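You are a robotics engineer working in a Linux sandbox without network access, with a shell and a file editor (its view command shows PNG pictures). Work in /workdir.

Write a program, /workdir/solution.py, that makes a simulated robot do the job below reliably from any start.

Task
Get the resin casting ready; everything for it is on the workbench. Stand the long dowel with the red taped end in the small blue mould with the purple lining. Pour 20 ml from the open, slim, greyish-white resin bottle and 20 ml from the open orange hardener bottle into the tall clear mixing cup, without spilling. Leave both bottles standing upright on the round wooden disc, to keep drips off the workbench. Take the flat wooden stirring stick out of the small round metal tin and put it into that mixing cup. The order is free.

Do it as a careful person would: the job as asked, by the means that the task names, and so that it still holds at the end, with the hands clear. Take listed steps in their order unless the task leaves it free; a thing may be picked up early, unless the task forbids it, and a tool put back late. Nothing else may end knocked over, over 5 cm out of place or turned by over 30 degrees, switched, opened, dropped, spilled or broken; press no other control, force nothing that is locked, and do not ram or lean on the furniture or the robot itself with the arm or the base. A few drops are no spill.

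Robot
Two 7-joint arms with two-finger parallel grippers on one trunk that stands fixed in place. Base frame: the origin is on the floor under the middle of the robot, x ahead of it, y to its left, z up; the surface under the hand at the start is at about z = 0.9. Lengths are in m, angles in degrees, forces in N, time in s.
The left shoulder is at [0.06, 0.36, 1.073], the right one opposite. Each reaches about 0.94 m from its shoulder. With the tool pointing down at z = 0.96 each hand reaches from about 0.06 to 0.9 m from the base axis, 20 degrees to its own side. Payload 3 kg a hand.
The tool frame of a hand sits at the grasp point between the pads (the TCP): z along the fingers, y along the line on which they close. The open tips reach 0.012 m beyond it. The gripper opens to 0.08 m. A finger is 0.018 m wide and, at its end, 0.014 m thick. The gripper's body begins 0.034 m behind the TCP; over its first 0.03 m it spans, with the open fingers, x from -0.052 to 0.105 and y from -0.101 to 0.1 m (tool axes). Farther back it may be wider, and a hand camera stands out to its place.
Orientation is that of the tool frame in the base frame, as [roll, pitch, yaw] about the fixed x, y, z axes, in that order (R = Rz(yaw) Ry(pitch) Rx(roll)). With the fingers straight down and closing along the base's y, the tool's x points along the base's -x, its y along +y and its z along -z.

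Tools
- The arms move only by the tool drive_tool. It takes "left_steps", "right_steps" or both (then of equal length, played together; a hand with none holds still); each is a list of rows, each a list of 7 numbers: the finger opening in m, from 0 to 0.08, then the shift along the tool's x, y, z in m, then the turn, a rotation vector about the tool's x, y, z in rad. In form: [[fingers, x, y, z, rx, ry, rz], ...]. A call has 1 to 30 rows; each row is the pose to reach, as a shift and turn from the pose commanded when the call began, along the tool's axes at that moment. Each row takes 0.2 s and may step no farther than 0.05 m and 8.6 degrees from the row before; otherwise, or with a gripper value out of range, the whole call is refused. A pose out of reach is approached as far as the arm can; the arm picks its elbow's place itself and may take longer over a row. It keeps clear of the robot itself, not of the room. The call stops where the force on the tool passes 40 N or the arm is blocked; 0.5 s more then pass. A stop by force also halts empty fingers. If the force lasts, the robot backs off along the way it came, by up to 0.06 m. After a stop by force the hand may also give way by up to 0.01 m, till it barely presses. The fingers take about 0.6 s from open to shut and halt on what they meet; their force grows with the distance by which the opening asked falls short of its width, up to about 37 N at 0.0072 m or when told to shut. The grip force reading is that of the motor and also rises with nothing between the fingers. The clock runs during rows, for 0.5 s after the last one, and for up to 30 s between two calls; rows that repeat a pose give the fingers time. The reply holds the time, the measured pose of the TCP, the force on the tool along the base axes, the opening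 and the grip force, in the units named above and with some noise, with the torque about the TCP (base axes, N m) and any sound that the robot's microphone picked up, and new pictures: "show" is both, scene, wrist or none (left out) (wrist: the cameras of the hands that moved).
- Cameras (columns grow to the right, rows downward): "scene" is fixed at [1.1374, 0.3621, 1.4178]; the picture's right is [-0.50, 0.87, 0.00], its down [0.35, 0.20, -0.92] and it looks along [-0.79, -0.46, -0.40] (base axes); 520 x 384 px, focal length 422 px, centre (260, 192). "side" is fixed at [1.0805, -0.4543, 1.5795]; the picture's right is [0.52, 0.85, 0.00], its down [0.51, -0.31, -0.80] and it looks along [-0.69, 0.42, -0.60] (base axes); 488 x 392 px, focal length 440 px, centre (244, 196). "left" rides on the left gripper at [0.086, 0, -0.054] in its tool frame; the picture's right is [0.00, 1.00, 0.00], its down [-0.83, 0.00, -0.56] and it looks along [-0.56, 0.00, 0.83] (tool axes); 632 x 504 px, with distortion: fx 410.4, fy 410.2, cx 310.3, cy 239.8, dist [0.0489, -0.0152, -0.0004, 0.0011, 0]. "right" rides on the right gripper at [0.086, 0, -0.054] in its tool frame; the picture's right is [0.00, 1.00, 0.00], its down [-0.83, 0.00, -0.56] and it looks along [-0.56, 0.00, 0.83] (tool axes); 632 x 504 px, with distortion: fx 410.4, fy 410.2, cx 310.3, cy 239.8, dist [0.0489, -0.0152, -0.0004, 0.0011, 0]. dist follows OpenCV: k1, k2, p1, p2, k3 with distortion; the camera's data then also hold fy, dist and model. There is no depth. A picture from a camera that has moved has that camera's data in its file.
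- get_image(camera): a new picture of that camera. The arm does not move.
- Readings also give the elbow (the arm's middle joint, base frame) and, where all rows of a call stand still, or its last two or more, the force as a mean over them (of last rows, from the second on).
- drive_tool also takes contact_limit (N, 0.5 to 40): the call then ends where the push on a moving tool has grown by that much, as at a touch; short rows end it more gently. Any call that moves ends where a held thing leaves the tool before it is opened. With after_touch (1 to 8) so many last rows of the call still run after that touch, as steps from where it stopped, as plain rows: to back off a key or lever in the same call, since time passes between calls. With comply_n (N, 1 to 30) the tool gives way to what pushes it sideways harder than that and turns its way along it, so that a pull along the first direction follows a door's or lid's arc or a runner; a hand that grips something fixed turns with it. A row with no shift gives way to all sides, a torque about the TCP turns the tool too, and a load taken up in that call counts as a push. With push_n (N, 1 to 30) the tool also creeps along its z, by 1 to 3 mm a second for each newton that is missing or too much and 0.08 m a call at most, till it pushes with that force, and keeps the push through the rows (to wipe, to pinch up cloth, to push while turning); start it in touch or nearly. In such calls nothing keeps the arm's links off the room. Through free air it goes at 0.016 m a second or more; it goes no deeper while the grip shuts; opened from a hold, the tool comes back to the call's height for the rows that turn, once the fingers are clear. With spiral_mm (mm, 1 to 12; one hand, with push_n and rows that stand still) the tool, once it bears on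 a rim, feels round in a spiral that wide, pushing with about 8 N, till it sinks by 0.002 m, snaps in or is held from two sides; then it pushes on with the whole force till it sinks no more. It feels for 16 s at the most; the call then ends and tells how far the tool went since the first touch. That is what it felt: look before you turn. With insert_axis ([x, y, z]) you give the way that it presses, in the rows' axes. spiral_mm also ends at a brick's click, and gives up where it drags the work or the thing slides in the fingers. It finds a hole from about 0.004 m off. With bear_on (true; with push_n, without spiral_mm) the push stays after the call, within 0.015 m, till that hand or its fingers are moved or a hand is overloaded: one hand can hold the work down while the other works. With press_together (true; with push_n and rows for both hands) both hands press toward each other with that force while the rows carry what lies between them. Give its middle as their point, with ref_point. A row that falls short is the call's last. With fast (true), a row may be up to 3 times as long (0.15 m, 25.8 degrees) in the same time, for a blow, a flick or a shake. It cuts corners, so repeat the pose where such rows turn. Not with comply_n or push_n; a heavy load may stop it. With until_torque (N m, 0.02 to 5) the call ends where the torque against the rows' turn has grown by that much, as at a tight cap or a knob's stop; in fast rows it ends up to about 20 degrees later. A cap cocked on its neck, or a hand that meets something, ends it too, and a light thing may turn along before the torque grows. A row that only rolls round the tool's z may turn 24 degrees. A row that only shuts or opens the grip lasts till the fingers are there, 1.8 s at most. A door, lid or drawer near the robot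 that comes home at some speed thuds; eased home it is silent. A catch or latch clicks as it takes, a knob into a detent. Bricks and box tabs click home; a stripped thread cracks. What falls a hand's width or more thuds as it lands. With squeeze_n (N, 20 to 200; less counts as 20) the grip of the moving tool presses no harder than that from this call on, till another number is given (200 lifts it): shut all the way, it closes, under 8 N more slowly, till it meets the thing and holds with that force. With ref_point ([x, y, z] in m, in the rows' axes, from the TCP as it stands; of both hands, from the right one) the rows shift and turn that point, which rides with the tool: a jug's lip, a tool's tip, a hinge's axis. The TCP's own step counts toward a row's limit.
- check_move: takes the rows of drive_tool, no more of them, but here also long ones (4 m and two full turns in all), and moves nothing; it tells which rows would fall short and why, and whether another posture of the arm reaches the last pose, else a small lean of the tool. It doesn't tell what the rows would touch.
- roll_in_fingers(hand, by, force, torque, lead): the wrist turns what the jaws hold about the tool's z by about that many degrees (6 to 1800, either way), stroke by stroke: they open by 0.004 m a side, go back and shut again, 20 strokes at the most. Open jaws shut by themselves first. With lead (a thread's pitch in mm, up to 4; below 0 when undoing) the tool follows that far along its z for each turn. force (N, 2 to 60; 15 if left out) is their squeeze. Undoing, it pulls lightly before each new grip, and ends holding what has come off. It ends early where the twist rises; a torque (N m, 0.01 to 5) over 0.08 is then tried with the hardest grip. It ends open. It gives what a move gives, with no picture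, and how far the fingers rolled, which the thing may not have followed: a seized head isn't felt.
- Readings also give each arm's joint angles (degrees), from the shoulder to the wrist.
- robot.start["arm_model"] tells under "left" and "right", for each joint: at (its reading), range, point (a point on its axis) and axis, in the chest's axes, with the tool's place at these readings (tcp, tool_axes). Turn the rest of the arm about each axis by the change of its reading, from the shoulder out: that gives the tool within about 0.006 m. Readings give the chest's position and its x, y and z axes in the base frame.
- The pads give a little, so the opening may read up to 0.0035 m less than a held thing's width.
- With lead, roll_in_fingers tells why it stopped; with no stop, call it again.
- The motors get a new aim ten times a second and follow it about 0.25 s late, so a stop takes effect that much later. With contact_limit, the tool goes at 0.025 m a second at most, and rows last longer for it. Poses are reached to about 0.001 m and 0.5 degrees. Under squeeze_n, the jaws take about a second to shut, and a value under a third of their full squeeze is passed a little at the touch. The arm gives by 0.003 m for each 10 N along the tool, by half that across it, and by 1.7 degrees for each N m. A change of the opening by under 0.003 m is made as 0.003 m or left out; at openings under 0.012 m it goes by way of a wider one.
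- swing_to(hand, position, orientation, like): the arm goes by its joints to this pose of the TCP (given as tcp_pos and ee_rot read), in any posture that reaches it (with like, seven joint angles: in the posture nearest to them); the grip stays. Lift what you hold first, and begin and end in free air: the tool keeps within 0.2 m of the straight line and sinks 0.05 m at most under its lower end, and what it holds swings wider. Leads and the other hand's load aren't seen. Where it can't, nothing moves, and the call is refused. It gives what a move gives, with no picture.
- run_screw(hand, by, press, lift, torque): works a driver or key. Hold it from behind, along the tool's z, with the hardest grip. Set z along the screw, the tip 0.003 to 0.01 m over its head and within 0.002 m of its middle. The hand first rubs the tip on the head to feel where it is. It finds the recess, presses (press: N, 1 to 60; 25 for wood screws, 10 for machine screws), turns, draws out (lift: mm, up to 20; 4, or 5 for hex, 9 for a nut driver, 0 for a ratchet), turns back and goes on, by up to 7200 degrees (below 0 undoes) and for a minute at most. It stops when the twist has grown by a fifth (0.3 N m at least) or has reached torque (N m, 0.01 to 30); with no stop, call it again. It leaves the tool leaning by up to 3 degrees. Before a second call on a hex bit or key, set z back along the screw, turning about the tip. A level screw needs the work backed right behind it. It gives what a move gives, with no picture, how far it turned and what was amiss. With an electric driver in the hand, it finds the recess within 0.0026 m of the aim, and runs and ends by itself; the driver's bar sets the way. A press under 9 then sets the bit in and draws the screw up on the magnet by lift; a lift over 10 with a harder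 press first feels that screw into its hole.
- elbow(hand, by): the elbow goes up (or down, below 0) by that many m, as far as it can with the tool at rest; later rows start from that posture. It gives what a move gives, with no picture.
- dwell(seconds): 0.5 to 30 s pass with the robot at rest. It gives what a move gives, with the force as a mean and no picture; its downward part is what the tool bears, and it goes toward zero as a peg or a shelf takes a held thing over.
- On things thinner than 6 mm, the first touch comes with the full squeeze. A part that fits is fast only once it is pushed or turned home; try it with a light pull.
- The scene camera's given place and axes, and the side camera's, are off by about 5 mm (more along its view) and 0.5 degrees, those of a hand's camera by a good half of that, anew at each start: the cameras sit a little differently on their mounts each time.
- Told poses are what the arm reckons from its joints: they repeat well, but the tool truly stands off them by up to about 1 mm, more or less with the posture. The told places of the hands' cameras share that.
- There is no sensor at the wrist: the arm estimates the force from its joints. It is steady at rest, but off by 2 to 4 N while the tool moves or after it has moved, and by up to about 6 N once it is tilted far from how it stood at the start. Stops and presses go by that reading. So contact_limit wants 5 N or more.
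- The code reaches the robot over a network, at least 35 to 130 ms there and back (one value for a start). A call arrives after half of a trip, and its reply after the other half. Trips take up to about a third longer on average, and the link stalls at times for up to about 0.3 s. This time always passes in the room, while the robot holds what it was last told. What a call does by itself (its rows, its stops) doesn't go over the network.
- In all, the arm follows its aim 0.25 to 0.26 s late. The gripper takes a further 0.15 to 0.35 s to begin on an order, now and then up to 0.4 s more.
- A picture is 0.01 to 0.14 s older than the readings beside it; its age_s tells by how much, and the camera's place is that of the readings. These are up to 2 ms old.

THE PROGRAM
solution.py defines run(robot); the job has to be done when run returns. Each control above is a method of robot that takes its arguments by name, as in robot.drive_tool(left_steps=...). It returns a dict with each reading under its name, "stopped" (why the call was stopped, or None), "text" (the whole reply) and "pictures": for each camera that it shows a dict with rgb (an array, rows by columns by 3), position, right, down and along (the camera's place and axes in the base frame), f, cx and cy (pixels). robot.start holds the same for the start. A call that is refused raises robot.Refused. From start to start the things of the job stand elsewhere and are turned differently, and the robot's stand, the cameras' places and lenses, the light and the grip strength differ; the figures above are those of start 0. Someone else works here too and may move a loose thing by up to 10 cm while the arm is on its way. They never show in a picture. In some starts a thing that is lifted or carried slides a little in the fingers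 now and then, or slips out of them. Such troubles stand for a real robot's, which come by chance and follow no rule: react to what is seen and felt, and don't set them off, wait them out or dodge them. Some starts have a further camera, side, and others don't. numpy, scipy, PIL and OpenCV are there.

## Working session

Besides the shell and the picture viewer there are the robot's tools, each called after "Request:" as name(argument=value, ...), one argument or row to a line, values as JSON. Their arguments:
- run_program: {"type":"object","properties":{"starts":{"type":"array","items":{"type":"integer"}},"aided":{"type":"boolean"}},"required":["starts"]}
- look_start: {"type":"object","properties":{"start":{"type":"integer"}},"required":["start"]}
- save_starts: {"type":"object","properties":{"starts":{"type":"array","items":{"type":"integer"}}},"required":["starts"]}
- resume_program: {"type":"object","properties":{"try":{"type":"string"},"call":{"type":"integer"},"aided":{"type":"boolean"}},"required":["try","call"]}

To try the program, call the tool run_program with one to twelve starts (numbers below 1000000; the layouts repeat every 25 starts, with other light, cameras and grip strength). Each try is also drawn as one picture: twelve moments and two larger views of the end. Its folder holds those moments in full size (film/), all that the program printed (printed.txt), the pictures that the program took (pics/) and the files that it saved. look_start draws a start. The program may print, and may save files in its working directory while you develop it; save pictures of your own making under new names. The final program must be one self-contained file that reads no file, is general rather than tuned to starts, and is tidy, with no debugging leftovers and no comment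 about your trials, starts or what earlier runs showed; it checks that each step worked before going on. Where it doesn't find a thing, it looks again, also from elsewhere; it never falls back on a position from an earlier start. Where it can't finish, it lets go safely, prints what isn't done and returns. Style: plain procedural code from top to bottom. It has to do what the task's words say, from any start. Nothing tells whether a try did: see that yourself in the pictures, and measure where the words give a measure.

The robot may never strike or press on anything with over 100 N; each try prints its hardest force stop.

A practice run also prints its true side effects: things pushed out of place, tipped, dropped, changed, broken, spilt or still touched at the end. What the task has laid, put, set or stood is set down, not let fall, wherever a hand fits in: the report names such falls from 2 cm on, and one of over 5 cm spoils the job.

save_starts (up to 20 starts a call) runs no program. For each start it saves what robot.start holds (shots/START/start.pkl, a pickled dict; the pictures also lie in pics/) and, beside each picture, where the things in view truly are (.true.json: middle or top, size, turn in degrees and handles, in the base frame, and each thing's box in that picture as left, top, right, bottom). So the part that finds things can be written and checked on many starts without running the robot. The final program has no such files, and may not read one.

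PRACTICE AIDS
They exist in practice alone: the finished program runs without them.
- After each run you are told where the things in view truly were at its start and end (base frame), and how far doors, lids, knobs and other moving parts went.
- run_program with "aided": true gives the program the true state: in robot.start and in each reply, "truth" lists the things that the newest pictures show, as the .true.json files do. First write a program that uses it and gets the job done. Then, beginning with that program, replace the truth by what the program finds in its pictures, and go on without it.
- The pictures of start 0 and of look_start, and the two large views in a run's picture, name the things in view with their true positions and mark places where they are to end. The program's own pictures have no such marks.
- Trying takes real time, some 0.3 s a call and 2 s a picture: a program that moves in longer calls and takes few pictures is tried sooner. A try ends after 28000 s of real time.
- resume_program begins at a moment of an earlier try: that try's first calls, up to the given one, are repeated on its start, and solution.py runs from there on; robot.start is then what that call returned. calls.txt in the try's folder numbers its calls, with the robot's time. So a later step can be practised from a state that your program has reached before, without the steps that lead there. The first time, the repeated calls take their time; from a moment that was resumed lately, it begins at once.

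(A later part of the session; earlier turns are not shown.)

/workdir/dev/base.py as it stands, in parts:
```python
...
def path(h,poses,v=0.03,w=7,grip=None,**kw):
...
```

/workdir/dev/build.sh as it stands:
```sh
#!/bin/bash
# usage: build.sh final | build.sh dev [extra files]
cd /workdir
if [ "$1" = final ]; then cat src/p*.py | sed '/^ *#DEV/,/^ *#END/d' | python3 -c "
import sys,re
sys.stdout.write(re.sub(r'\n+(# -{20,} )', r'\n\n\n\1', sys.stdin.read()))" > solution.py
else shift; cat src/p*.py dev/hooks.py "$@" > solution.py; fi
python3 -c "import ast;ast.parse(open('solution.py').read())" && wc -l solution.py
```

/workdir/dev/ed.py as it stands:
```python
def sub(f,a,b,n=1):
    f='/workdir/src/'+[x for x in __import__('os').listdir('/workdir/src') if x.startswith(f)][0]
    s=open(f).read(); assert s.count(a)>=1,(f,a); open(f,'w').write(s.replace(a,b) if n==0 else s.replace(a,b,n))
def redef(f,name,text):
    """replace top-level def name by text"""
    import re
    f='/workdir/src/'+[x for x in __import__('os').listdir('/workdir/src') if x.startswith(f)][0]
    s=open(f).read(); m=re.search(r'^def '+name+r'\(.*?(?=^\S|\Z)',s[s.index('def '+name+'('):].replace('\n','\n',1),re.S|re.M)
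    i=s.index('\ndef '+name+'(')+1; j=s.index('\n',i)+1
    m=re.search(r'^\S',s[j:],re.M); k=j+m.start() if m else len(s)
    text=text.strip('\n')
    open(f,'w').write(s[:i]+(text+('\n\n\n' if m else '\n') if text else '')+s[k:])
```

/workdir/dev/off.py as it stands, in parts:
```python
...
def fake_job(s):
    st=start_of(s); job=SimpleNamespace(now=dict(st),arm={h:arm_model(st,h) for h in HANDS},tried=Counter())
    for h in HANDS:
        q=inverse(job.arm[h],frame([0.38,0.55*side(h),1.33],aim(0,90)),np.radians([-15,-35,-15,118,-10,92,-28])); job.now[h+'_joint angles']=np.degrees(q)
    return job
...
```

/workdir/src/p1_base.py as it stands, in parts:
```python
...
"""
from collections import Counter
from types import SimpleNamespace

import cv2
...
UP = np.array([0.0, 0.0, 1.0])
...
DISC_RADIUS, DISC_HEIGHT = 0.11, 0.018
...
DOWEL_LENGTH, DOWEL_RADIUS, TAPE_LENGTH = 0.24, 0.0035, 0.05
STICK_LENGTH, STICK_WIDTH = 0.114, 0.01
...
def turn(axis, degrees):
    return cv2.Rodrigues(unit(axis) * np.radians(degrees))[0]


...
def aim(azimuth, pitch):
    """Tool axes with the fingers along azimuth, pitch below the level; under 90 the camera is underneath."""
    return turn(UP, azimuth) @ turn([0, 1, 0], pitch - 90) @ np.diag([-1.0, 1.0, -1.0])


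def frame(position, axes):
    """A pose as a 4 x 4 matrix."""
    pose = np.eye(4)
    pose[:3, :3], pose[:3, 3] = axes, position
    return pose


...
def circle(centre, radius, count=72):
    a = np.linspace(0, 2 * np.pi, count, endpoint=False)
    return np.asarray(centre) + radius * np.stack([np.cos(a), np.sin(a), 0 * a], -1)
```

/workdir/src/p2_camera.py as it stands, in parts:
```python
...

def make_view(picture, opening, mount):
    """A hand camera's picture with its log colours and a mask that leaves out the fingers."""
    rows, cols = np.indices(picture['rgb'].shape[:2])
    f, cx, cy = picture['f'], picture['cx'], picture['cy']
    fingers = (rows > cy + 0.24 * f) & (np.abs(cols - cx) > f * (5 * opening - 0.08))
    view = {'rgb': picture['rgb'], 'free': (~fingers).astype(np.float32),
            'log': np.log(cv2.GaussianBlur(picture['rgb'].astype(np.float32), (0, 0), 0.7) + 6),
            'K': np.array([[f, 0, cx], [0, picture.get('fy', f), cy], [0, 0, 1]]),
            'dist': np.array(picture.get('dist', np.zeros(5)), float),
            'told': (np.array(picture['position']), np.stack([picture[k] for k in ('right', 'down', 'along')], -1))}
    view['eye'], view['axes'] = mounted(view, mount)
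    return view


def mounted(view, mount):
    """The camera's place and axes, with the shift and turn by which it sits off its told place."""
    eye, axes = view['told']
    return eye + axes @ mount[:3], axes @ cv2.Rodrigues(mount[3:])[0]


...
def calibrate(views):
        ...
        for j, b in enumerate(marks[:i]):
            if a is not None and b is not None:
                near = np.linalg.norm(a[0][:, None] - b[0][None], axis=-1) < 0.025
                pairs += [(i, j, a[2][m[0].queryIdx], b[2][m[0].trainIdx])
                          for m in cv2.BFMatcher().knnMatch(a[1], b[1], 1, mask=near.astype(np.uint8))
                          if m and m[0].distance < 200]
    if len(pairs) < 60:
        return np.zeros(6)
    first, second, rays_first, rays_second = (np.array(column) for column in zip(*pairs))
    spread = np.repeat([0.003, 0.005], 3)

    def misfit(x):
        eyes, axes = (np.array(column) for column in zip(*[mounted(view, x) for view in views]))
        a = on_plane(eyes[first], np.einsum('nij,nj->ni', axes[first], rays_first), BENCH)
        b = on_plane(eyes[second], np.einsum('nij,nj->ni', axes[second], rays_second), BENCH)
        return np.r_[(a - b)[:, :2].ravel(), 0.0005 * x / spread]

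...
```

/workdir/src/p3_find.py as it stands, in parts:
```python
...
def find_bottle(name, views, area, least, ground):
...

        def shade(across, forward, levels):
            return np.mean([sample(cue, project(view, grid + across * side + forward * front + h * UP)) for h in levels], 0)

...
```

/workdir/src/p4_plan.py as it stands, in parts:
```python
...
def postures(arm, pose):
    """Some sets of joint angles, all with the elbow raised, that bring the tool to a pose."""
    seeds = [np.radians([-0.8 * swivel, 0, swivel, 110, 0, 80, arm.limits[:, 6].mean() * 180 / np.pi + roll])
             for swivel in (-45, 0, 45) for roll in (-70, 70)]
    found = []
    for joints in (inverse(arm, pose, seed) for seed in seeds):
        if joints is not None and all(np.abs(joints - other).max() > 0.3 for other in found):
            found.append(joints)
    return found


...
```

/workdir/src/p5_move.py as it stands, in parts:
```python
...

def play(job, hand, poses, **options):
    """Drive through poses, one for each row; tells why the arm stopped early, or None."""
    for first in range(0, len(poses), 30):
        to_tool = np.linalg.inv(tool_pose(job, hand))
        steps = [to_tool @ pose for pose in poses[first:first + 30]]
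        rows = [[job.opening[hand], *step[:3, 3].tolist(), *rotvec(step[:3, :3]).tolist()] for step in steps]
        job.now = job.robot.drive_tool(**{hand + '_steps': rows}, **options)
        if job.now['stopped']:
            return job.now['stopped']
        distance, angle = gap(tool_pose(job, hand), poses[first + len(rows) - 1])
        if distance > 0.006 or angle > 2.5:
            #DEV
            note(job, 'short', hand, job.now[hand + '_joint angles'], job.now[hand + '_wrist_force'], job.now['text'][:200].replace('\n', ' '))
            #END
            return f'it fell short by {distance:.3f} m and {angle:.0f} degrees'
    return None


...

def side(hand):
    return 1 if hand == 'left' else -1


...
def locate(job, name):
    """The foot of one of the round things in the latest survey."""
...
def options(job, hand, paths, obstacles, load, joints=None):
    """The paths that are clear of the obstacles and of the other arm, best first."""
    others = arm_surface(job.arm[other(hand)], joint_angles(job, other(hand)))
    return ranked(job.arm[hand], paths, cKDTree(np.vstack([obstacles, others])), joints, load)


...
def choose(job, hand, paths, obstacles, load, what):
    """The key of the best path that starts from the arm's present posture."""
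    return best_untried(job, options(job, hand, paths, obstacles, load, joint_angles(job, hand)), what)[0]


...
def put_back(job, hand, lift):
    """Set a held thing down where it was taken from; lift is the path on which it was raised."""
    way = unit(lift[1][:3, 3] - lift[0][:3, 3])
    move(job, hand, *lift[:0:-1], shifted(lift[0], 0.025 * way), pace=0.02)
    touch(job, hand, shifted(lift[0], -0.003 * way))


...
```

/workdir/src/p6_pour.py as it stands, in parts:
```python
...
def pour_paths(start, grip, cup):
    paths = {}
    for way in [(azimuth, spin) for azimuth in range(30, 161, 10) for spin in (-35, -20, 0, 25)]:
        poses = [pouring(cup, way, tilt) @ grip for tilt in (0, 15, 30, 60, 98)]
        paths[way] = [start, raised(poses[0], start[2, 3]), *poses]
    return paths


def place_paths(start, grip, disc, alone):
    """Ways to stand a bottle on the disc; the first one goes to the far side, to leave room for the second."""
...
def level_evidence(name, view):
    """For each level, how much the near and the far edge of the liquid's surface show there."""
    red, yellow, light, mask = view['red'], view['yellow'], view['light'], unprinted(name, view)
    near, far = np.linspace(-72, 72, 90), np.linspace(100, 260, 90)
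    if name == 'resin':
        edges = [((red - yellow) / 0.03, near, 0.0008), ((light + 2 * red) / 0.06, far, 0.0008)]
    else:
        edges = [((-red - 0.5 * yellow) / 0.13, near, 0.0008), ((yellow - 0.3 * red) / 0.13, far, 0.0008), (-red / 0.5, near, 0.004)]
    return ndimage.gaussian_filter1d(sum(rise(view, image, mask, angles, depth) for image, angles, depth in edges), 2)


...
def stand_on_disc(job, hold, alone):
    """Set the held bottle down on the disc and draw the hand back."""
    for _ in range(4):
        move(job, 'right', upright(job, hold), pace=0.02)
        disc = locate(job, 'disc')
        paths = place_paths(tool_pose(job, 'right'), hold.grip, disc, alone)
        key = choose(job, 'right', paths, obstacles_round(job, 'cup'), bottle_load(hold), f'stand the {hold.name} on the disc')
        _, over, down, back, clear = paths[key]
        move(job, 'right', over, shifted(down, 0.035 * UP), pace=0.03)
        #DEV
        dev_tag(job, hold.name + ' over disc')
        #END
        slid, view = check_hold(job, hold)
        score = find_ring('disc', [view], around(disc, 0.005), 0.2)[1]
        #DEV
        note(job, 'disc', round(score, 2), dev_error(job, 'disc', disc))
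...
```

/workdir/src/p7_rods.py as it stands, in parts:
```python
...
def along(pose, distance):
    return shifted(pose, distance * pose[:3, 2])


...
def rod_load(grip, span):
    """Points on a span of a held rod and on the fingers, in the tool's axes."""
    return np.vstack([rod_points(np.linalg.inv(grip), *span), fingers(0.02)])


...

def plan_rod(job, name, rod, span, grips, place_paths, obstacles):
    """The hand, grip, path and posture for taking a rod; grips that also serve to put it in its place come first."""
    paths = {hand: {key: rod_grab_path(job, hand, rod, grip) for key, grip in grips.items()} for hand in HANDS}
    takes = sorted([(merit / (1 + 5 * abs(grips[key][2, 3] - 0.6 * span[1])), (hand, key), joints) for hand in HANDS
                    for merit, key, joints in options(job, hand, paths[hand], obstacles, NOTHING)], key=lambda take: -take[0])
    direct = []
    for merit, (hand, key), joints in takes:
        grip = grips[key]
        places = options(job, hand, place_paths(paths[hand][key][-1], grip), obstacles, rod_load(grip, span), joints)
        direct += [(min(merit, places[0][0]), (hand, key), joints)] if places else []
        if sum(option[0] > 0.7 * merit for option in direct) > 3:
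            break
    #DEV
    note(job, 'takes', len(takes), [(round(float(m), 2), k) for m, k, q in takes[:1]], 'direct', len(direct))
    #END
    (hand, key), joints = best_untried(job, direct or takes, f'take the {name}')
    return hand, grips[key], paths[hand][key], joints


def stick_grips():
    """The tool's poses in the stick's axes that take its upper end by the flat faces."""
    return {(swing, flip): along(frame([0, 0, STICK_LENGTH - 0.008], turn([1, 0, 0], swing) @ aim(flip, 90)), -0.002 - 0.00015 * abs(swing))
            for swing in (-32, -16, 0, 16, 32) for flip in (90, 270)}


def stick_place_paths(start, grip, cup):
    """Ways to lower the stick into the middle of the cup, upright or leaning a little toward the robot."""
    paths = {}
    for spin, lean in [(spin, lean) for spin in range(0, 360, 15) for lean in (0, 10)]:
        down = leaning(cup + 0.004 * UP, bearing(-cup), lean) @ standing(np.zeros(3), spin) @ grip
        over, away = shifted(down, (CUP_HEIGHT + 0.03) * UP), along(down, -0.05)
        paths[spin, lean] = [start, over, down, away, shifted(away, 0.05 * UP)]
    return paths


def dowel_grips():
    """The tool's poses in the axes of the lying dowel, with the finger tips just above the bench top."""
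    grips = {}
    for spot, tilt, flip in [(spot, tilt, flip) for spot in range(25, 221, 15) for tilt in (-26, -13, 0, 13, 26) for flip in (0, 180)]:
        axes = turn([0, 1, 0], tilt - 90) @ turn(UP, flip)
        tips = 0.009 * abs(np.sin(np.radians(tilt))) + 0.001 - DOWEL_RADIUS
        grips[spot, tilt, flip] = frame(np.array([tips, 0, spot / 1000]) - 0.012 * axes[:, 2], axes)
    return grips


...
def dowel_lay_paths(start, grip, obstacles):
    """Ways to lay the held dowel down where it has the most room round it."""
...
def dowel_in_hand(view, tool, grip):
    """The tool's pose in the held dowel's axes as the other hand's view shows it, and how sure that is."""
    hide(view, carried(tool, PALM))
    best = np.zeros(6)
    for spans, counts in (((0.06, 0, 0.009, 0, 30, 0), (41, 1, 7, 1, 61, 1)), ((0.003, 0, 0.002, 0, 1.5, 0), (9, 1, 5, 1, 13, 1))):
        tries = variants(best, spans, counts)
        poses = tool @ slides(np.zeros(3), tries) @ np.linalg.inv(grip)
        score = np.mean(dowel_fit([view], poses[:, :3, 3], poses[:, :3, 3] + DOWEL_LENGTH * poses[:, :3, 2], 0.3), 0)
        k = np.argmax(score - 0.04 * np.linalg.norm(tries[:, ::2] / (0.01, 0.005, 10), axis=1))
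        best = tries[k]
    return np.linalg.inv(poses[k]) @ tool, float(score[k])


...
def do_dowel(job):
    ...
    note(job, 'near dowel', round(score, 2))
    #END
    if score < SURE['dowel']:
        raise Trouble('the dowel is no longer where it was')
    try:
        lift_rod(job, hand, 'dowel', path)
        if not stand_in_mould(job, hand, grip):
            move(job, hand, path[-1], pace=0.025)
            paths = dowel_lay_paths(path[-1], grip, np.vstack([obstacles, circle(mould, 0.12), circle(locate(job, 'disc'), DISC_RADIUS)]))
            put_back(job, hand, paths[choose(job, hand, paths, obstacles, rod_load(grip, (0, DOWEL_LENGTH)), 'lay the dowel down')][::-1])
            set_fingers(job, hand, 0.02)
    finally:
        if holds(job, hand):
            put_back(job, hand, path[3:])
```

```bash
cd /workdir && cp -r src src_old2 && python3 - <<'E'
import sys; sys.path.insert(0,'dev')
from ed import *
sub('p5','side(hand)','sign_of(hand)',0)
sub('p5','**options','**extras',0)
sub('p2','(np.array(column) for column in zip(*pairs))','map(np.array, zip(*pairs))')
sub('p2','(np.array(column) for column in zip(*[mounted(view, x) for view in views]))','map(np.array, zip(*[mounted(view, x) for view in views]))')
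sub('p2','def make_view(picture, opening, mount)','def make_view(shot, opening, mount)')
sub('p2',"picture['","shot['",0); sub('p2',"picture.get(","shot.get(",0); sub('p2',"picture[k]","shot[k]",0)
sub('p2',"    fingers = (rows","    covered = (rows"); sub('p2',"(~fingers)","(~covered)")
sub('p3','def shade(across, forward, levels)','def shade(across, ahead, levels)'); sub('p3','across * side + forward * front','across * side + ahead * front')
sub('p4','for other in found)','for known in found)'); sub('p4','np.abs(joints - other)','np.abs(joints - known)')
sub('p6','_, over, down, back, clear = paths[key]','_, over, down, _, clear = paths[key]')
sub('p6',"(-red - 0.5 * yellow) / 0.13, near, 0.0008), ((yellow - 0.3 * red) / 0.13, far, 0.0008), (-red","(-red - 0.5 * yellow) / 0.13, near, 0.0008), ((yellow - 0.3 * red) / 0.13, far, 0.0008),\n                 (-red")
sub('p7','def plan_rod(job, name, rod, span, grips, place_paths, obstacles)','def plan_rod(job, name, rod, span, grips, ways_on, obstacles)')
sub('p7','options(job, hand, place_paths(paths','options(job, hand, ways_on(paths')
sub('p7','''    return {(swing, flip): along(frame([0, 0, STICK_LENGTH - 0.008], turn([1, 0, 0], swing) @ aim(flip, 90)), -0.002 - 0.00015 * abs(swing))
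''','''    spot = (STICK_LENGTH - 0.008) * UP
    return {(swing, flip): along(frame(spot, turn([1, 0, 0], swing) @ aim(flip, 90)), -0.002 - 0.00015 * abs(swing))
''')
sub('p7','[(spot, tilt, flip) for spot in range(25, 221, 15) for tilt in (-26, -13, 0, 13, 26) for flip in (0, 180)]','product(range(25, 221, 15), (-26, -13, 0, 13, 26), (0, 180))')
sub('p7','[(spin, lean) for spin in range(0, 360, 15) for lean in (0, 10)]','product(range(0, 360, 15), (0, 10))')
sub('p6','[(azimuth, spin) for azimuth in range(30, 161, 10) for spin in (-35, -20, 0, 25)]','product(range(30, 161, 10), (-35, -20, 0, 25))')
sub('p1','from collections import Counter\n','from collections import Counter\nfrom itertools import product\n')
sub('p7','(41, 1, 7, 1, 61, 1)), ((0.003','(41, 1, 7, 1, 61, 1)),\n                          ((0.003')
sub('p7','''            paths = dowel_lay_paths(path[-1], grip, np.vstack([obstacles, circle(mould, 0.12), circle(locate(job, 'disc'), DISC_RADIUS)]))
            put_back(job, hand, paths[choose(job, hand, paths, obstacles, rod_load(grip, (0, DOWEL_LENGTH)), 'lay the dowel down')][::-1])
''','''            taken = np.vstack([obstacles, circle(mould, 0.12), circle(locate(job, 'disc'), DISC_RADIUS)])
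            paths = dowel_lay_paths(path[-1], grip, taken)
            key = choose(job, hand, paths, obstacles, rod_load(grip, (0, DOWEL_LENGTH)), 'lay the dowel down')
            put_back(job, hand, paths[key][::-1])
''')
E
sed -i 's/0.55\*side(h)/0.55*sign_of(h)/' dev/off.py; diff -r src_old2 src | grep '^>' | cut -c1-150; dev/build.sh final
```

```text
> from itertools import product
> def make_view(shot, opening, mount):
>     rows, cols = np.indices(shot['rgb'].shape[:2])
>     f, cx, cy = shot['f'], shot['cx'], shot['cy']
>     covered = (rows > cy + 0.24 * f) & (np.abs(cols - cx) > f * (5 * opening - 0.08))
>     view = {'rgb': shot['rgb'], 'free': (~covered).astype(np.float32),
>             'log': np.log(cv2.GaussianBlur(shot['rgb'].astype(np.float32), (0, 0), 0.7) + 6),
>             'K': np.array([[f, 0, cx], [0, shot.get('fy', f), cy], [0, 0, 1]]),
>             'dist': np.array(shot.get('dist', np.zeros(5)), float),
>             'told': (np.array(shot['position']), np.stack([shot[k] for k in ('right', 'down', 'along')], -1))}
>     first, second, rays_first, rays_second = map(np.array, zip(*pairs))
>         eyes, axes = map(np.array, zip(*[mounted(view, x) for view in views]))
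>         def shade(across, ahead, levels):
>             return np.mean([sample(cue, project(view, grid + across * side + ahead * front + h * UP)) for h in levels], 0)
>         if joints is not None and all(np.abs(joints - known).max() > 0.3 for known in found):
> def play(job, hand, poses, **extras):
>         job.now = job.robot.drive_tool(**{hand + '_steps': rows}, **extras)
> def move(job, hand, *path, pace=0.04, swing=7, **extras):
>     stopped = play(job, hand, poses + poses[-1:], **extras)
> def sign_of(hand):
>     rest, pose = frame([0.38, 0.55 * sign_of(hand), 1.33], aim(0, 90)), tool_pose(job, hand)
>         pose = frame(shift + [x, y * sign_of(hand), SURVEY_HEIGHT], aim(azimuth * sign_of(hand), pitch))
>         way = heading(-azimuth * sign_of(hand))
>     for way in product(range(30, 161, 10), (-35, -20, 0, 25)):
>         edges = [((-red - 0.5 * yellow) / 0.13, near, 0.0008), ((yellow - 0.3 * red) / 0.13, far, 0.0008),
>                  (-red / 0.5, near, 0.004)]
>         _, over, down, _, clear = paths[key]
> def plan_rod(job, name, rod, span, grips, ways_on, obstacles):
>         places = options(job, hand, ways_on(paths[hand][key][-1], grip), obstacles, rod_load(grip, span), joints)
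>     spot = (STICK_LENGTH - 0.008) * UP
>     return {(swing, flip): along(frame(spot, turn([1, 0, 0], swing) @ aim(flip, 90)), -0.002 - 0.00015 * abs(swing))
>     for spin, lean in product(range(0, 360, 15), (0, 10)):
>     for spot, tilt, flip in product(range(25, 221, 15), (-26, -13, 0, 13, 26), (0, 180)):
>     for spans, counts in (((0.06, 0, 0.009, 0, 30, 0), (41, 1, 7, 1, 61, 1)),
>                           ((0.003, 0, 0.002, 0, 1.5, 0), (9, 1, 5, 1, 13, 1))):
>             taken = np.vstack([obstacles, circle(mould, 0.12), circle(locate(job, 'disc'), DISC_RADIUS)])
>             paths = dowel_lay_paths(path[-1], grip, taken)
>             key = choose(job, hand, paths, obstacles, rod_load(grip, (0, DOWEL_LENGTH)), 'lay the dowel down')
>             put_back(job, hand, paths[key][::-1])
1631 solution.py
```

```bash
cd /workdir; cp solution.py dev/final_v1.py
```

```text
(no output)
```

Request:
run_program(
  starts=[15,16,17,18,19],
)

```text
start 15: the program ran to its end; ended at 1132 s after 708 calls; force stops 1, the hardest at 40 N; side effects: none; picture: runs/018_start15/film.png
truly, at the start (base frame, m): taped dowel middle [0.563, 0.434, 0.903], turned 75.0 degrees; silicone mould middle [0.447, 0.154, 0.931], turned 90.0 degrees; resin bottle middle [0.669, -0.217, 0.96], turned 138.0 degrees; mixing cup middle [0.759, -0.011, 0.947], turned -84.0 degrees; round table top middle [0.371, -0.299, 0.909], turned 172.0 degrees; hardener bottle middle [0.741, -0.154, 0.96], turned 151.0 degrees; stirring stick middle [0.621, 0.281, 0.954], turned 85.0 degrees; resin box lid middle [0.474, 0.429, 1.042], turned to 36.5 degrees (shut 0.0, open 170.0); resin box middle [0.473, 0.43, 0.963], turned 60.0 degrees; stick tin middle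 [0.61, 0.27, 0.934], turned 90.0 degrees; plywood offcut middle [0.464, 0.191, 0.906], turned 94.0 degrees; crumpled cling film middle [0.448, 0.149, 0.918]; measuring cup middle [0.618, 0.182, 0.916], turned -120.0 degrees; measuring cup middle [0.624, 0.114, 0.916], turned 110.0 degrees; putty plug middle [0.82, 0.195, 1.007], turned 90.0 degrees; paper towel middle [0.356, 0.096, 0.896], its own corners [[0.435, -0.067, 0.9], [0.512, 0.186, 0.9], [0.273, 0.259, 0.899], [0.243, 0.008, 0.828]], 95% lying open
truly, at the end (base frame, m): taped dowel middle [0.512, 0.137, 1.01], turned 165.0 degrees; silicone mould middle [0.447, 0.154, 0.931], turned 90.0 degrees; resin bottle middle [0.329, -0.287, 0.978], turned -49.0 degrees; mixing cup middle [0.759, -0.011, 0.947], turned -84.0 degrees; round table top middle [0.371, -0.299, 0.909], turned 172.0 degrees; hardener bottle middle [0.42, -0.312, 0.978], turned -67.0 degrees; stirring stick middle [0.77, -0.018, 0.958], turned -34.0 degrees; resin box lid middle [0.474, 0.429, 1.042], turned to 36.5 degrees (shut 0.0, open 170.0); resin box middle [0.473, 0.43, 0.963], turned 60.0 degrees; sheathing tape middle [0.48, -0.55, 0.93], turned 90.0 degrees; tape scrap middle [0.405, 0.671, 0.911], turned 26.0 degrees; tape measure middle [0.381, -0.73, 0.933], turned 110.0 degrees; paint stand middle [0.459, 0.686, 0.925], turned 24.0 degrees
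truly, parts that move: resin box lid turns from 0 (shut) to 170 (open) degrees: 36.5 at the start, 36.5 to 36.5 on the way, 36.5 at the end
Setback in pouring 20 ml of resin and standing its bottle on the disc: the right arm stopped: stopped in row 10 (right hand): the force on the tool passed its limit at 40 N (the readings are from after the stop); the commanded pose is now the measured one
Poured 19.4 ml of resin.
Poured 19.4 ml of hardener.

start 16: the program ran to its end; ended at 782 s after 485 calls; force stops 0; side effects: none; picture: runs/018_start16/film.png
truly, at the start (base frame, m): taped dowel middle [0.362, 0.282, 0.903], turned -7.0 degrees; silicone mould middle [0.397, 0.104, 0.931], turned 90.0 degrees; resin bottle middle [0.518, -0.129, 0.96], turned -55.0 degrees; mixing cup middle [0.646, -0.093, 0.947], turned -169.0 degrees; round table top middle [0.358, -0.399, 0.909], turned 14.0 degrees; hardener bottle middle [0.793, -0.085, 0.96], turned -173.0 degrees; stirring stick middle [0.571, 0.231, 0.954], turned 85.0 degrees; resin box lid middle [0.424, 0.379, 1.042], turned to 36.5 degrees (shut 0.0, open 170.0); crumpled cling film middle [0.398, 0.099, 0.918]; stick tin middle [0.56, 0.22, 0.934], turned 90.0 degrees; plywood offcut middle [0.414, 0.141, 0.906], turned 94.0 degrees; measuring cup middle [0.568, 0.132, 0.916], turned -120.0 degrees; measuring cup middle [0.574, 0.064, 0.916], turned 110.0 degrees; putty plug middle [0.77, 0.145, 1.007], turned 90.0 degrees; resin box middle [0.423, 0.38, 0.963], turned 60.0 degrees
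truly, at the end (base frame, m): taped dowel middle [0.334, 0.14, 1.007], turned -30.0 degrees; silicone mould middle [0.399, 0.103, 0.931], turned 91.0 degrees; resin bottle middle [0.313, -0.4, 0.978], turned 140.0 degrees; mixing cup middle [0.646, -0.093, 0.947], turned -169.0 degrees; round table top middle [0.358, -0.399, 0.909], turned 14.0 degrees; hardener bottle middle [0.405, -0.385, 0.978], turned -68.0 degrees; stirring stick middle [0.643, -0.091, 0.961], turned -144.0 degrees; resin box lid middle [0.424, 0.379, 1.042], turned to 36.5 degrees (shut 0.0, open 170.0); sheathing tape middle [0.43, -0.6, 0.93], turned 90.0 degrees; resin box middle [0.423, 0.38, 0.963], turned 60.0 degrees; tape scrap middle [0.355, 0.621, 0.911], turned 26.0 degrees; paint stand middle [0.409, 0.636, 0.925], turned 24.0 degrees
truly, parts that move: resin box lid turns from 0 (shut) to 170 (open) degrees: 36.5 at the start, 36.5 to 36.5 on the way, 36.5 at the end
Poured 19.6 ml of resin.
Poured 20.9 ml of hardener.

start 17: the program ran to its end; ended at 763 s after 476 calls; force stops 0; side effects: none; picture: runs/018_start17/film.png
truly, at the start (base frame, m): taped dowel middle [0.326, 0.37, 0.903], turned 105.0 degrees; silicone mould middle [0.398, 0.103, 0.931], turned 90.0 degrees; resin bottle middle [0.461, -0.184, 0.96], turned 79.0 degrees; mixing cup middle [0.68, -0.014, 0.947], turned 180.0 degrees; round table top middle [0.393, -0.38, 0.909], turned 146.0 degrees; hardener bottle middle [0.596, -0.285, 0.96], turned -29.0 degrees; stirring stick middle [0.571, 0.231, 0.954], turned 85.0 degrees; resin box lid middle [0.424, 0.379, 1.042], turned to 36.5 degrees (shut 0.0, open 170.0); stick tin middle [0.56, 0.22, 0.934], turned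 90.0 degrees; crumpled cling film middle [0.398, 0.098, 0.918]; plywood offcut middle [0.415, 0.141, 0.906], turned 94.0 degrees; resin box middle [0.423, 0.379, 0.963], turned 60.0 degrees; measuring cup middle [0.569, 0.132, 0.916], turned -120.0 degrees; measuring cup middle [0.575, 0.064, 0.916], turned 110.0 degrees; putty scrap middle [0.636, -0.194, 0.901], turned 62.0 degrees; putty plug middle [0.771, 0.145, 1.007], turned 90.0 degrees
truly, at the end (base frame, m): taped dowel middle [0.341, 0.136, 1.011], turned -30.0 degrees; silicone mould middle [0.398, 0.103, 0.931], turned 90.0 degrees; resin bottle middle [0.351, -0.357, 0.978], turned 124.0 degrees; mixing cup middle [0.68, -0.014, 0.947], turned -180.0 degrees; round table top middle [0.393, -0.38, 0.909], turned 146.0 degrees; hardener bottle middle [0.44, -0.391, 0.978], turned 31.0 degrees; stirring stick middle [0.677, -0.012, 0.961], turned 79.0 degrees; resin box lid middle [0.424, 0.379, 1.042], turned to 36.5 degrees (shut 0.0, open 170.0); sheathing tape middle [0.43, -0.6, 0.93], turned 90.0 degrees; resin box middle [0.423, 0.379, 0.963], turned 60.0 degrees; tape scrap middle [0.355, 0.621, 0.911], turned 26.0 degrees; paint stand middle [0.409, 0.636, 0.925], turned 24.0 degrees; paint stand middle [0.259, 0.688, 0.925], turned 82.0 degrees
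truly, parts that move: resin box lid turns from 0 (shut) to 170 (open) degrees: 36.5 at the start, 36.5 to 36.5 on the way, 36.5 at the end
Poured 19.1 ml of resin.
Poured 21.1 ml of hardener.

start 18: the program ran to its end; ended at 800 s after 474 calls; force stops 0; side effects: none; picture: runs/018_start18/film.png
truly, at the start (base frame, m): taped dowel middle [0.412, 0.332, 0.903], turned -7.0 degrees; silicone mould middle [0.448, 0.153, 0.931], turned 90.0 degrees; resin bottle middle [0.436, -0.118, 0.96], turned 64.0 degrees; mixing cup middle [0.751, 0.034, 0.947], turned 75.0 degrees; round table top middle [0.442, -0.348, 0.909], turned -7.0 degrees; hardener bottle middle [0.661, 0.024, 0.96], turned -154.0 degrees; stirring stick middle [0.621, 0.281, 0.954], turned 85.0 degrees; resin box lid middle [0.474, 0.429, 1.042], turned to 36.5 degrees (shut 0.0, open 170.0); resin box middle [0.473, 0.429, 0.963], turned 60.0 degrees; putty scrap middle [0.686, -0.144, 0.901], turned 62.0 degrees; stick tin middle [0.61, 0.27, 0.934], turned 90.0 degrees; bottle cap middle [0.75, -0.25, 0.908], turned 90.0 degrees; bottle cap middle [0.75, -0.32, 0.908], turned 90.0 degrees; measuring cup middle [0.619, 0.182, 0.916], turned -120.0 degrees; putty plug middle [0.82, 0.195, 1.007], turned 90.0 degrees; plywood offcut middle [0.465, 0.191, 0.906], turned 94.0 degrees
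truly, at the end (base frame, m): taped dowel middle [0.391, 0.186, 1.011], turned -30.0 degrees; silicone mould middle [0.448, 0.153, 0.931], turned 90.0 degrees; resin bottle middle [0.402, -0.323, 0.978], turned 78.0 degrees; mixing cup middle [0.751, 0.034, 0.947], turned 75.0 degrees; round table top middle [0.442, -0.348, 0.909], turned -7.0 degrees; hardener bottle middle [0.489, -0.358, 0.978], turned -80.0 degrees; stirring stick middle [0.748, 0.036, 0.961], turned 95.0 degrees; resin box lid middle [0.474, 0.429, 1.042], turned to 36.5 degrees (shut 0.0, open 170.0); resin box middle [0.473, 0.429, 0.963], turned 60.0 degrees; sheathing tape middle [0.48, -0.55, 0.93], turned 90.0 degrees; tape scrap middle [0.405, 0.671, 0.911], turned 26.0 degrees; tape measure middle [0.38, -0.73, 0.933], turned 110.0 degrees; paint stand middle [0.459, 0.686, 0.925], turned 24.0 degrees
truly, parts that move: resin box lid turns from 0 (shut) to 170 (open) degrees: 36.5 at the start, 36.5 to 36.5 on the way, 36.5 at the end
Poured 20.9 ml of resin.
Poured 19.9 ml of hardener.

start 19: the program ran to its end; ended at 791 s after 487 calls; force stops 0; side effects: none; picture: runs/018_start19/film.png
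truly, at the start (base frame, m): taped dowel middle [0.362, 0.282, 0.903], turned -7.0 degrees; silicone mould middle [0.398, 0.103, 0.931], turned 90.0 degrees; resin bottle middle [0.565, -0.057, 0.96], turned -73.0 degrees; mixing cup middle [0.665, -0.129, 0.947], turned -95.0 degrees; round table top middle [0.338, -0.367, 0.909], turned -68.0 degrees; hardener bottle middle [0.701, -0.003, 0.96], turned 59.0 degrees; stirring stick middle [0.571, 0.231, 0.954], turned 85.0 degrees; resin box lid middle [0.424, 0.379, 1.042], turned to 36.5 degrees (shut 0.0, open 170.0); stick tin middle [0.56, 0.22, 0.934], turned 90.0 degrees; measuring cup middle [0.569, 0.132, 0.916], turned -120.0 degrees; crumpled cling film middle [0.398, 0.098, 0.918]; putty plug middle [0.771, 0.145, 1.007], turned 90.0 degrees; plywood offcut middle [0.415, 0.141, 0.906], turned 94.0 degrees; measuring cup middle [0.575, 0.064, 0.916], turned 110.0 degrees; resin box middle [0.423, 0.379, 0.963], turned 60.0 degrees; vase middle [0.771, 0.145, 0.96], turned 90.0 degrees
truly, at the end (base frame, m): taped dowel middle [0.341, 0.136, 1.011], turned -30.0 degrees; silicone mould middle [0.398, 0.103, 0.931], turned 90.0 degrees; resin bottle middle [0.29, -0.367, 0.978], turned 137.0 degrees; mixing cup middle [0.669, -0.126, 0.947], turned -96.0 degrees; round table top middle [0.338, -0.367, 0.909], turned -68.0 degrees; hardener bottle middle [0.385, -0.379, 0.978], turned -106.0 degrees; stirring stick middle [0.668, -0.123, 0.961], turned -78.0 degrees; resin box lid middle [0.424, 0.379, 1.042], turned to 36.5 degrees (shut 0.0, open 170.0); sheathing tape middle [0.43, -0.6, 0.93], turned 90.0 degrees; resin box middle [0.423, 0.379, 0.963], turned 60.0 degrees; tape scrap middle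 [0.355, 0.621, 0.911], turned 26.0 degrees; paint stand middle [0.409, 0.636, 0.925], turned 24.0 degrees; paint stand middle [0.259, 0.688, 0.925], turned 82.0 degrees
truly, parts that move: resin box lid turns from 0 (shut) to 170 (open) degrees: 36.5 at the start, 36.5 to 36.5 on the way, 36.5 at the end
Poured 20.4 ml of resin.
Poured 20.6 ml of hardener.
```

```bash
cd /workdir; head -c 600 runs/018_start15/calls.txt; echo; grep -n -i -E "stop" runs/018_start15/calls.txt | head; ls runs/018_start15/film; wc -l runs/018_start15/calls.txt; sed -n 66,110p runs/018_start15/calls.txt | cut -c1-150
```

```text
1 1.0 s drive_tool
2 2.6 s swing_to
3 4.3 s swing_to
4 7.2 s drive_tool
5 8.3 s dwell
6 8.3 s get_image
7 11.3 s drive_tool
8 12.4 s dwell
9 12.4 s get_image
10 14.2 s drive_tool
11 15.3 s dwell
12 15.3 s get_image
13 17.1 s drive_tool
14 18.2 s dwell
15 18.2 s get_image
16 21.0 s drive_tool
17 22.1 s dwell
18 22.1 s get_image
19 24.7 s drive_tool
20 25.8 s dwell
21 25.8 s get_image
22 27.9 s drive_tool
23 29.0 s dwell
24 29.1 s get_image
25 31.0 s drive_tool
26 32.1 s dwell
27 32.1 s get_image
28 35.3 s drive_tool
29 36.4 s dwell
30 36.4 s get_image
31 38.3 s drive_tool
32 39.4 s dwell
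33 39.
00_0s.png
01_36s.png
02_74s.png
03_143s.png
04_201s.png
05_281s.png
06_352s.png
07_496s.png
08_680s.png
09_841s.png
10_986s.png
11_1132s.png
708 runs/018_start15/calls.txt
66 116.8 s swing_to
67 118.2 s drive_tool
68 119.2 s dwell
69 119.3 s get_image
70 120.7 s drive_tool
71 121.7 s dwell
72 121.8 s get_image
73 123.6 s drive_tool
74 126.0 s drive_tool
75 127.0 s dwell
76 127.1 s get_image
77 128.3 s drive_tool
78 130.1 s drive_tool
79 133.0 s drive_tool
80 134.1 s drive_tool
81 135.7 s drive_tool
82 137.6 s drive_tool
83 139.9 s swing_to
84 142.9 s drive_tool
85 143.9 s dwell
86 144.0 s get_image
87 147.0 s drive_tool
88 148.0 s dwell
89 148.1 s get_image
90 149.9 s drive_tool
91 150.9 s dwell
92 151.0 s get_image
93 152.9 s drive_tool
94 153.9 s dwell
95 154.0 s get_image
96 156.8 s drive_tool
97 157.8 s dwell
98 157.9 s get_image
99 160.4 s drive_tool
100 161.5 s dwell
101 161.6 s get_image
102 163.5 s drive_tool
103 164.5 s dwell
104 164.6 s get_image
105 166.4 s drive_tool
106 167.4 s dwell
107 167.5 s get_image
108 170.7 s drive_tool
109 171.7 s dwell
110 171.8 s get_image
```

View /workdir/runs/018_start15/film.png

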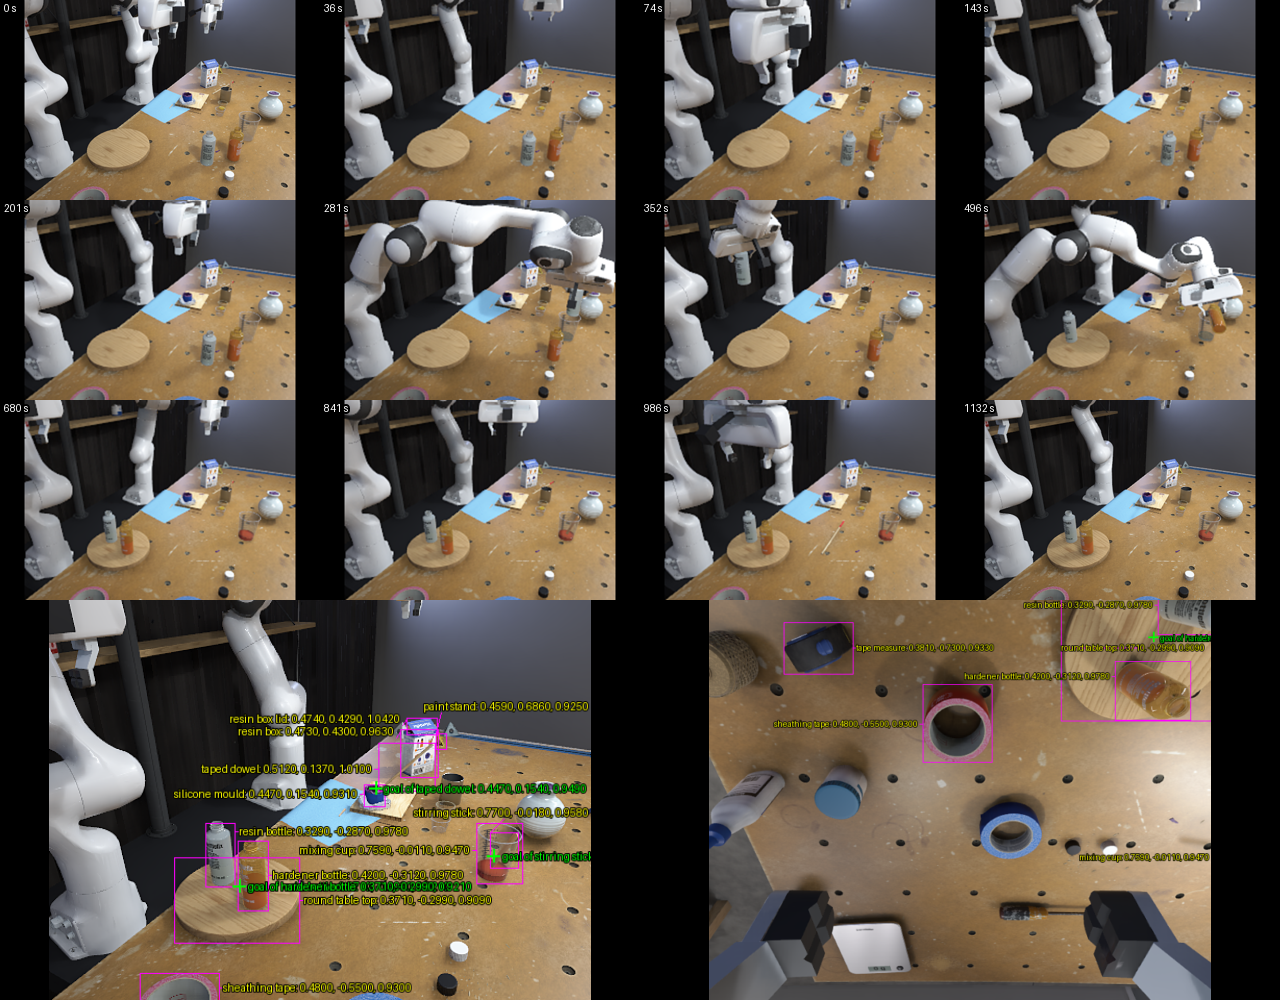

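```bash
cd /workdir && cat > solution.py <<'E'
def run(robot):
    s = robot.start
    print(s['text'][:900])
    for cam in ('right', 'scene'):
        r = robot.get_image(camera=cam)
        t = r.get('truth') or []
        t = t['things'] if isinstance(t, dict) else t
        print([o for o in t if o['name'] == 'resin bottle'])
E
```

```text
(no output)
```

Request:
resume_program(
  try="018_start15",
  call=77,
  aided=true,
)

```text
start 15: the program ran to its end; ended at 129 s after 2 calls; force stops 0; side effects: none; picture: runs/019_start15/film.png
truly, at the start (base frame, m): taped dowel middle [0.563, 0.434, 0.903], turned 75.0 degrees; silicone mould middle [0.447, 0.154, 0.931], turned 90.0 degrees; resin bottle middle [0.669, -0.217, 0.96], turned 138.0 degrees; mixing cup middle [0.759, -0.011, 0.947], turned -84.0 degrees; round table top middle [0.371, -0.299, 0.909], turned 172.0 degrees; hardener bottle middle [0.741, -0.154, 0.96], turned 151.0 degrees; stirring stick middle [0.621, 0.281, 0.954], turned 85.0 degrees; resin box lid middle [0.474, 0.429, 1.042], turned to 36.5 degrees (shut 0.0, open 170.0); resin box middle [0.473, 0.43, 0.963], turned 60.0 degrees; stick tin middle [0.61, 0.27, 0.934], turned 90.0 degrees; plywood offcut middle [0.464, 0.191, 0.906], turned 94.0 degrees; crumpled cling film middle [0.448, 0.149, 0.918]; measuring cup middle [0.618, 0.182, 0.916], turned -120.0 degrees; measuring cup middle [0.624, 0.114, 0.916], turned 110.0 degrees; putty plug middle [0.82, 0.195, 1.007], turned 90.0 degrees; paper towel middle [0.356, 0.096, 0.896], its own corners [[0.435, -0.067, 0.9], [0.512, 0.186, 0.9], [0.273, 0.259, 0.899], [0.243, 0.008, 0.828]], 95% lying open
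truly, at the end (base frame, m): taped dowel middle [0.563, 0.434, 0.903], turned 75.0 degrees; silicone mould middle [0.447, 0.154, 0.931], turned 90.0 degrees; resin bottle middle [0.669, -0.215, 0.96], turned 130.0 degrees; mixing cup middle [0.759, -0.011, 0.947], turned -84.0 degrees; round table top middle [0.371, -0.299, 0.909], turned 172.0 degrees; hardener bottle middle [0.741, -0.154, 0.96], turned 151.0 degrees; stirring stick middle [0.621, 0.281, 0.954], turned 85.0 degrees; bottle cap middle [0.75, -0.25, 0.908], turned 90.0 degrees; putty scrap middle [0.686, -0.144, 0.901], turned 62.0 degrees; bottle cap middle [0.75, -0.32, 0.908], turned 90.0 degrees; masking tape middle [0.7, -0.45, 0.917], turned 90.0 degrees; resin box lid middle [0.474, 0.429, 1.042], turned to 36.5 degrees (shut 0.0, open 170.0); screwdriver middle [0.95, -0.316, 0.915], turned 90.0 degrees; measuring cup middle [0.624, 0.114, 0.916], turned 110.0 degrees; sheathing tape middle [0.48, -0.55, 0.93], turned 90.0 degrees; resin box middle [0.473, 0.43, 0.963], turned 60.0 degrees
truly, parts that move: resin box lid turns from 0 (shut) to 170 (open) degrees: 36.5 at the start, 36.5 to 36.5 on the way, 36.5 at the end
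clock: 128.3
left_tcp_pos: [0.3799, 0.55, 1.3302]
left_ee_rot: [179.8, 0.1, 179.7]
left_wrist_force: [-0.9, -1.4, 0.1]
left_ft_torque: [0.08, -0.13, 0.1]
left_gripper_width: 0.08
left_finger_force: 0.0
left_joint angles: [-18.9, -29.3, -7.8, 109.0, -4.0, 99.8, -26.7]
left_elbow: [-0.023, 0.344, 1.3891]
right_tcp_pos: [0.6707, -0.2158, 1.0596]
right_ee_rot: [179.9, 35.1, -150.2]
right_wrist_force: [1.9, -1.1, 1.1]
right_ft_torque: [0.1, 0.2, -0.05]
right_gripper_width: 0.0264
right_finger_force: 0.1
right_joint angles: [-32.8, 5.2, 47.1, 128.2, 22.3, 15.5, -36.6]
right_elbow: [0.164, -0.3551, 1.3829]
right joints allow a turn about the tool's z of: [160.0, -230.0]
chest position: [-0.0002, 0.0001, 1.073]
chest axes: [[1.0, 0.0001, 0.0002], [-0.0001, 1.0, 0.0], [-0.0002, 0.0, 1.0]]
stopped in row 4 (right hand): the held thing left the tool; the commanded pose is now the measured one
[{'name': 'resin bottle', 'centre': [0.669, -0.215, 0.96], 'size': [0.042, 0.042, 0.12], 'yaw': 130.0, 'tilt': 0, 'foot_top_z': [0.9, 1.019]}]
[{'name': 'resin bottle', 'centre': [0.669, -0.215, 0.96], 'size': [0.042, 0.042, 0.12], 'yaw': 130.0, 'tilt': 0, 'foot_top_z': [0.9, 1.019]}]
```

```bash
cd /workdir && cat dev/x4.py | head -50; grep -n -B2 -A8 "def put_back" src/p5_move.py; grep -n -A10 "^def move" src/p5_move.py; grep -n "0.036 <" src/*.py; grep -n -A6 "def look_at_held" src/p6_pour.py; sed -n '/^def run/,$p' src/p8_job.py
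```

```text
# emulate things moved after the survey: the program believes them to be somewhere else
_survey, _find_stick, _find_dowel = survey, find_stick, find_dowel
FAKE = {'n': 0, 'tin': np.zeros(3), 'dowel': np.zeros(3)}
SEQ = [['resin'], ['cup', 'disc'], ['hardener'], [], ['tin'], ['cup'], ['dowel'], ['mould']]
def survey(job):
    _survey(job)
    rng = np.random.default_rng(int(job.now['clock'] * 1000))
    FAKE['tin'] = FAKE['dowel'] = np.zeros(3)
    names = SEQ[FAKE['n']] if FAKE['n'] < len(SEQ) else []
    FAKE['n'] += 1
    for name in names:
        if name == 'dowel':
            tip, end, _ = _find_dowel(job.views); pts = np.linspace(tip, end, 20); r = 0.02
        else:
            pts = locate(job, name)[None]; r = RINGS[name][1][0] + 0.015 if name in RINGS else 0.04
        mine = (cKDTree(pts[:, :2]).query(job.clutter[:, :2])[0] < r) & (name not in ('dowel', 'disc'))
        rest = cKDTree(job.clutter[~mine][:, :2])
        tries = [rng.uniform(0.02, 0.1) * heading(rng.uniform(0, 360)) for _ in range(200)]
        d = max(tries, key=lambda d: min(rest.query((pts + d)[:, :2])[0].min(), r + 0.01) - (pts + d)[:, 0].min().__lt__(0.33))
        job.clutter[mine] += d
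        FAKE[name] = d
        if name != 'dowel': job.found[name] = job.seen[name] = pts[0] + d
        print('FAKE', name, (d * 1000).round()[:2])
def find_stick(views, tin):
    f, w, s = _find_stick(views, tin - FAKE['tin']); return f + FAKE['tin'], w, s
def find_dowel(views):
    a, b, s = _find_dowel(views); return a + FAKE['dowel'], b + FAKE['dowel'], s
239-
240-
241:def put_back(job, hand, lift):
242-    """Set a held thing down where it was taken from; lift is the path on which it was raised."""
243-    way = unit(lift[1][:3, 3] - lift[0][:3, 3])
244-    move(job, hand, *lift[:0:-1], shifted(lift[0], 0.025 * way), pace=0.02)
245-    touch(job, hand, shifted(lift[0], -0.003 * way))
246-
247-
248-def let_go(job):
249-    """Open the fingers a little and take both hands out of the way."""
43:def move(job, hand, *path, pace=0.04, swing=7, **extras):
44-    """Go through the poses of a path in straight lines; pace and swing are the most that a row shifts and turns."""
45-    poses = in_steps([tool_pose(job, hand), *path], pace, swing)
46-    stopped = play(job, hand, poses + poses[-1:], **extras)
47-    if stopped:
48-        raise Trouble(f'the {hand} arm stopped: {stopped}')
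49-
50-
51-def set_fingers(job, hand, opening):
52-    job.opening[hand] = opening
53-    play(job, hand, [tool_pose(job, hand)] * 3)
src/p6_pour.py:227:    if not 0.036 < finger_gap(job, 'right') < 0.044:
168:def look_at_held(job, hold):
169-    """A new view, the same in the held bottle's axes, and the pose that the bottle has slid to, if it has."""
170-    if not holds(job, 'right'):
171-        raise Trouble(f'the {hold.name} bottle is not in the hand')
172-    view = look(job, 'right')
173-    close = {**view, 'eye': hold.view['eye'], 'axes': hold.view['axes']}
174-    return view, close, slide_between(hold.view, close, hold.level)
def run(robot):
    #DEV
    robot = Spy(robot)
    #END
    job = SimpleNamespace(robot=robot, now=robot.start, arm={hand: arm_model(robot.start, hand) for hand in HANDS},
                          opening={hand: 0.08 for hand in HANDS}, mount={}, bench={}, seen={}, tried=Counter(),
                          setbacks=0, goal={}, poured={}, released=set(), undone=STEPS)
    #DEV
    return dev_run(job)
    #END
    try:
        work(job)
    except (Trouble, robot.Refused) as trouble:
        print(f'Stopping: {trouble}')
    for name, amount in job.poured.items():
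        print(f'Poured {amount:.1f} ml of {name}.')
    for what, _, _ in job.undone:
        print(f'Not done: {what}.')
```

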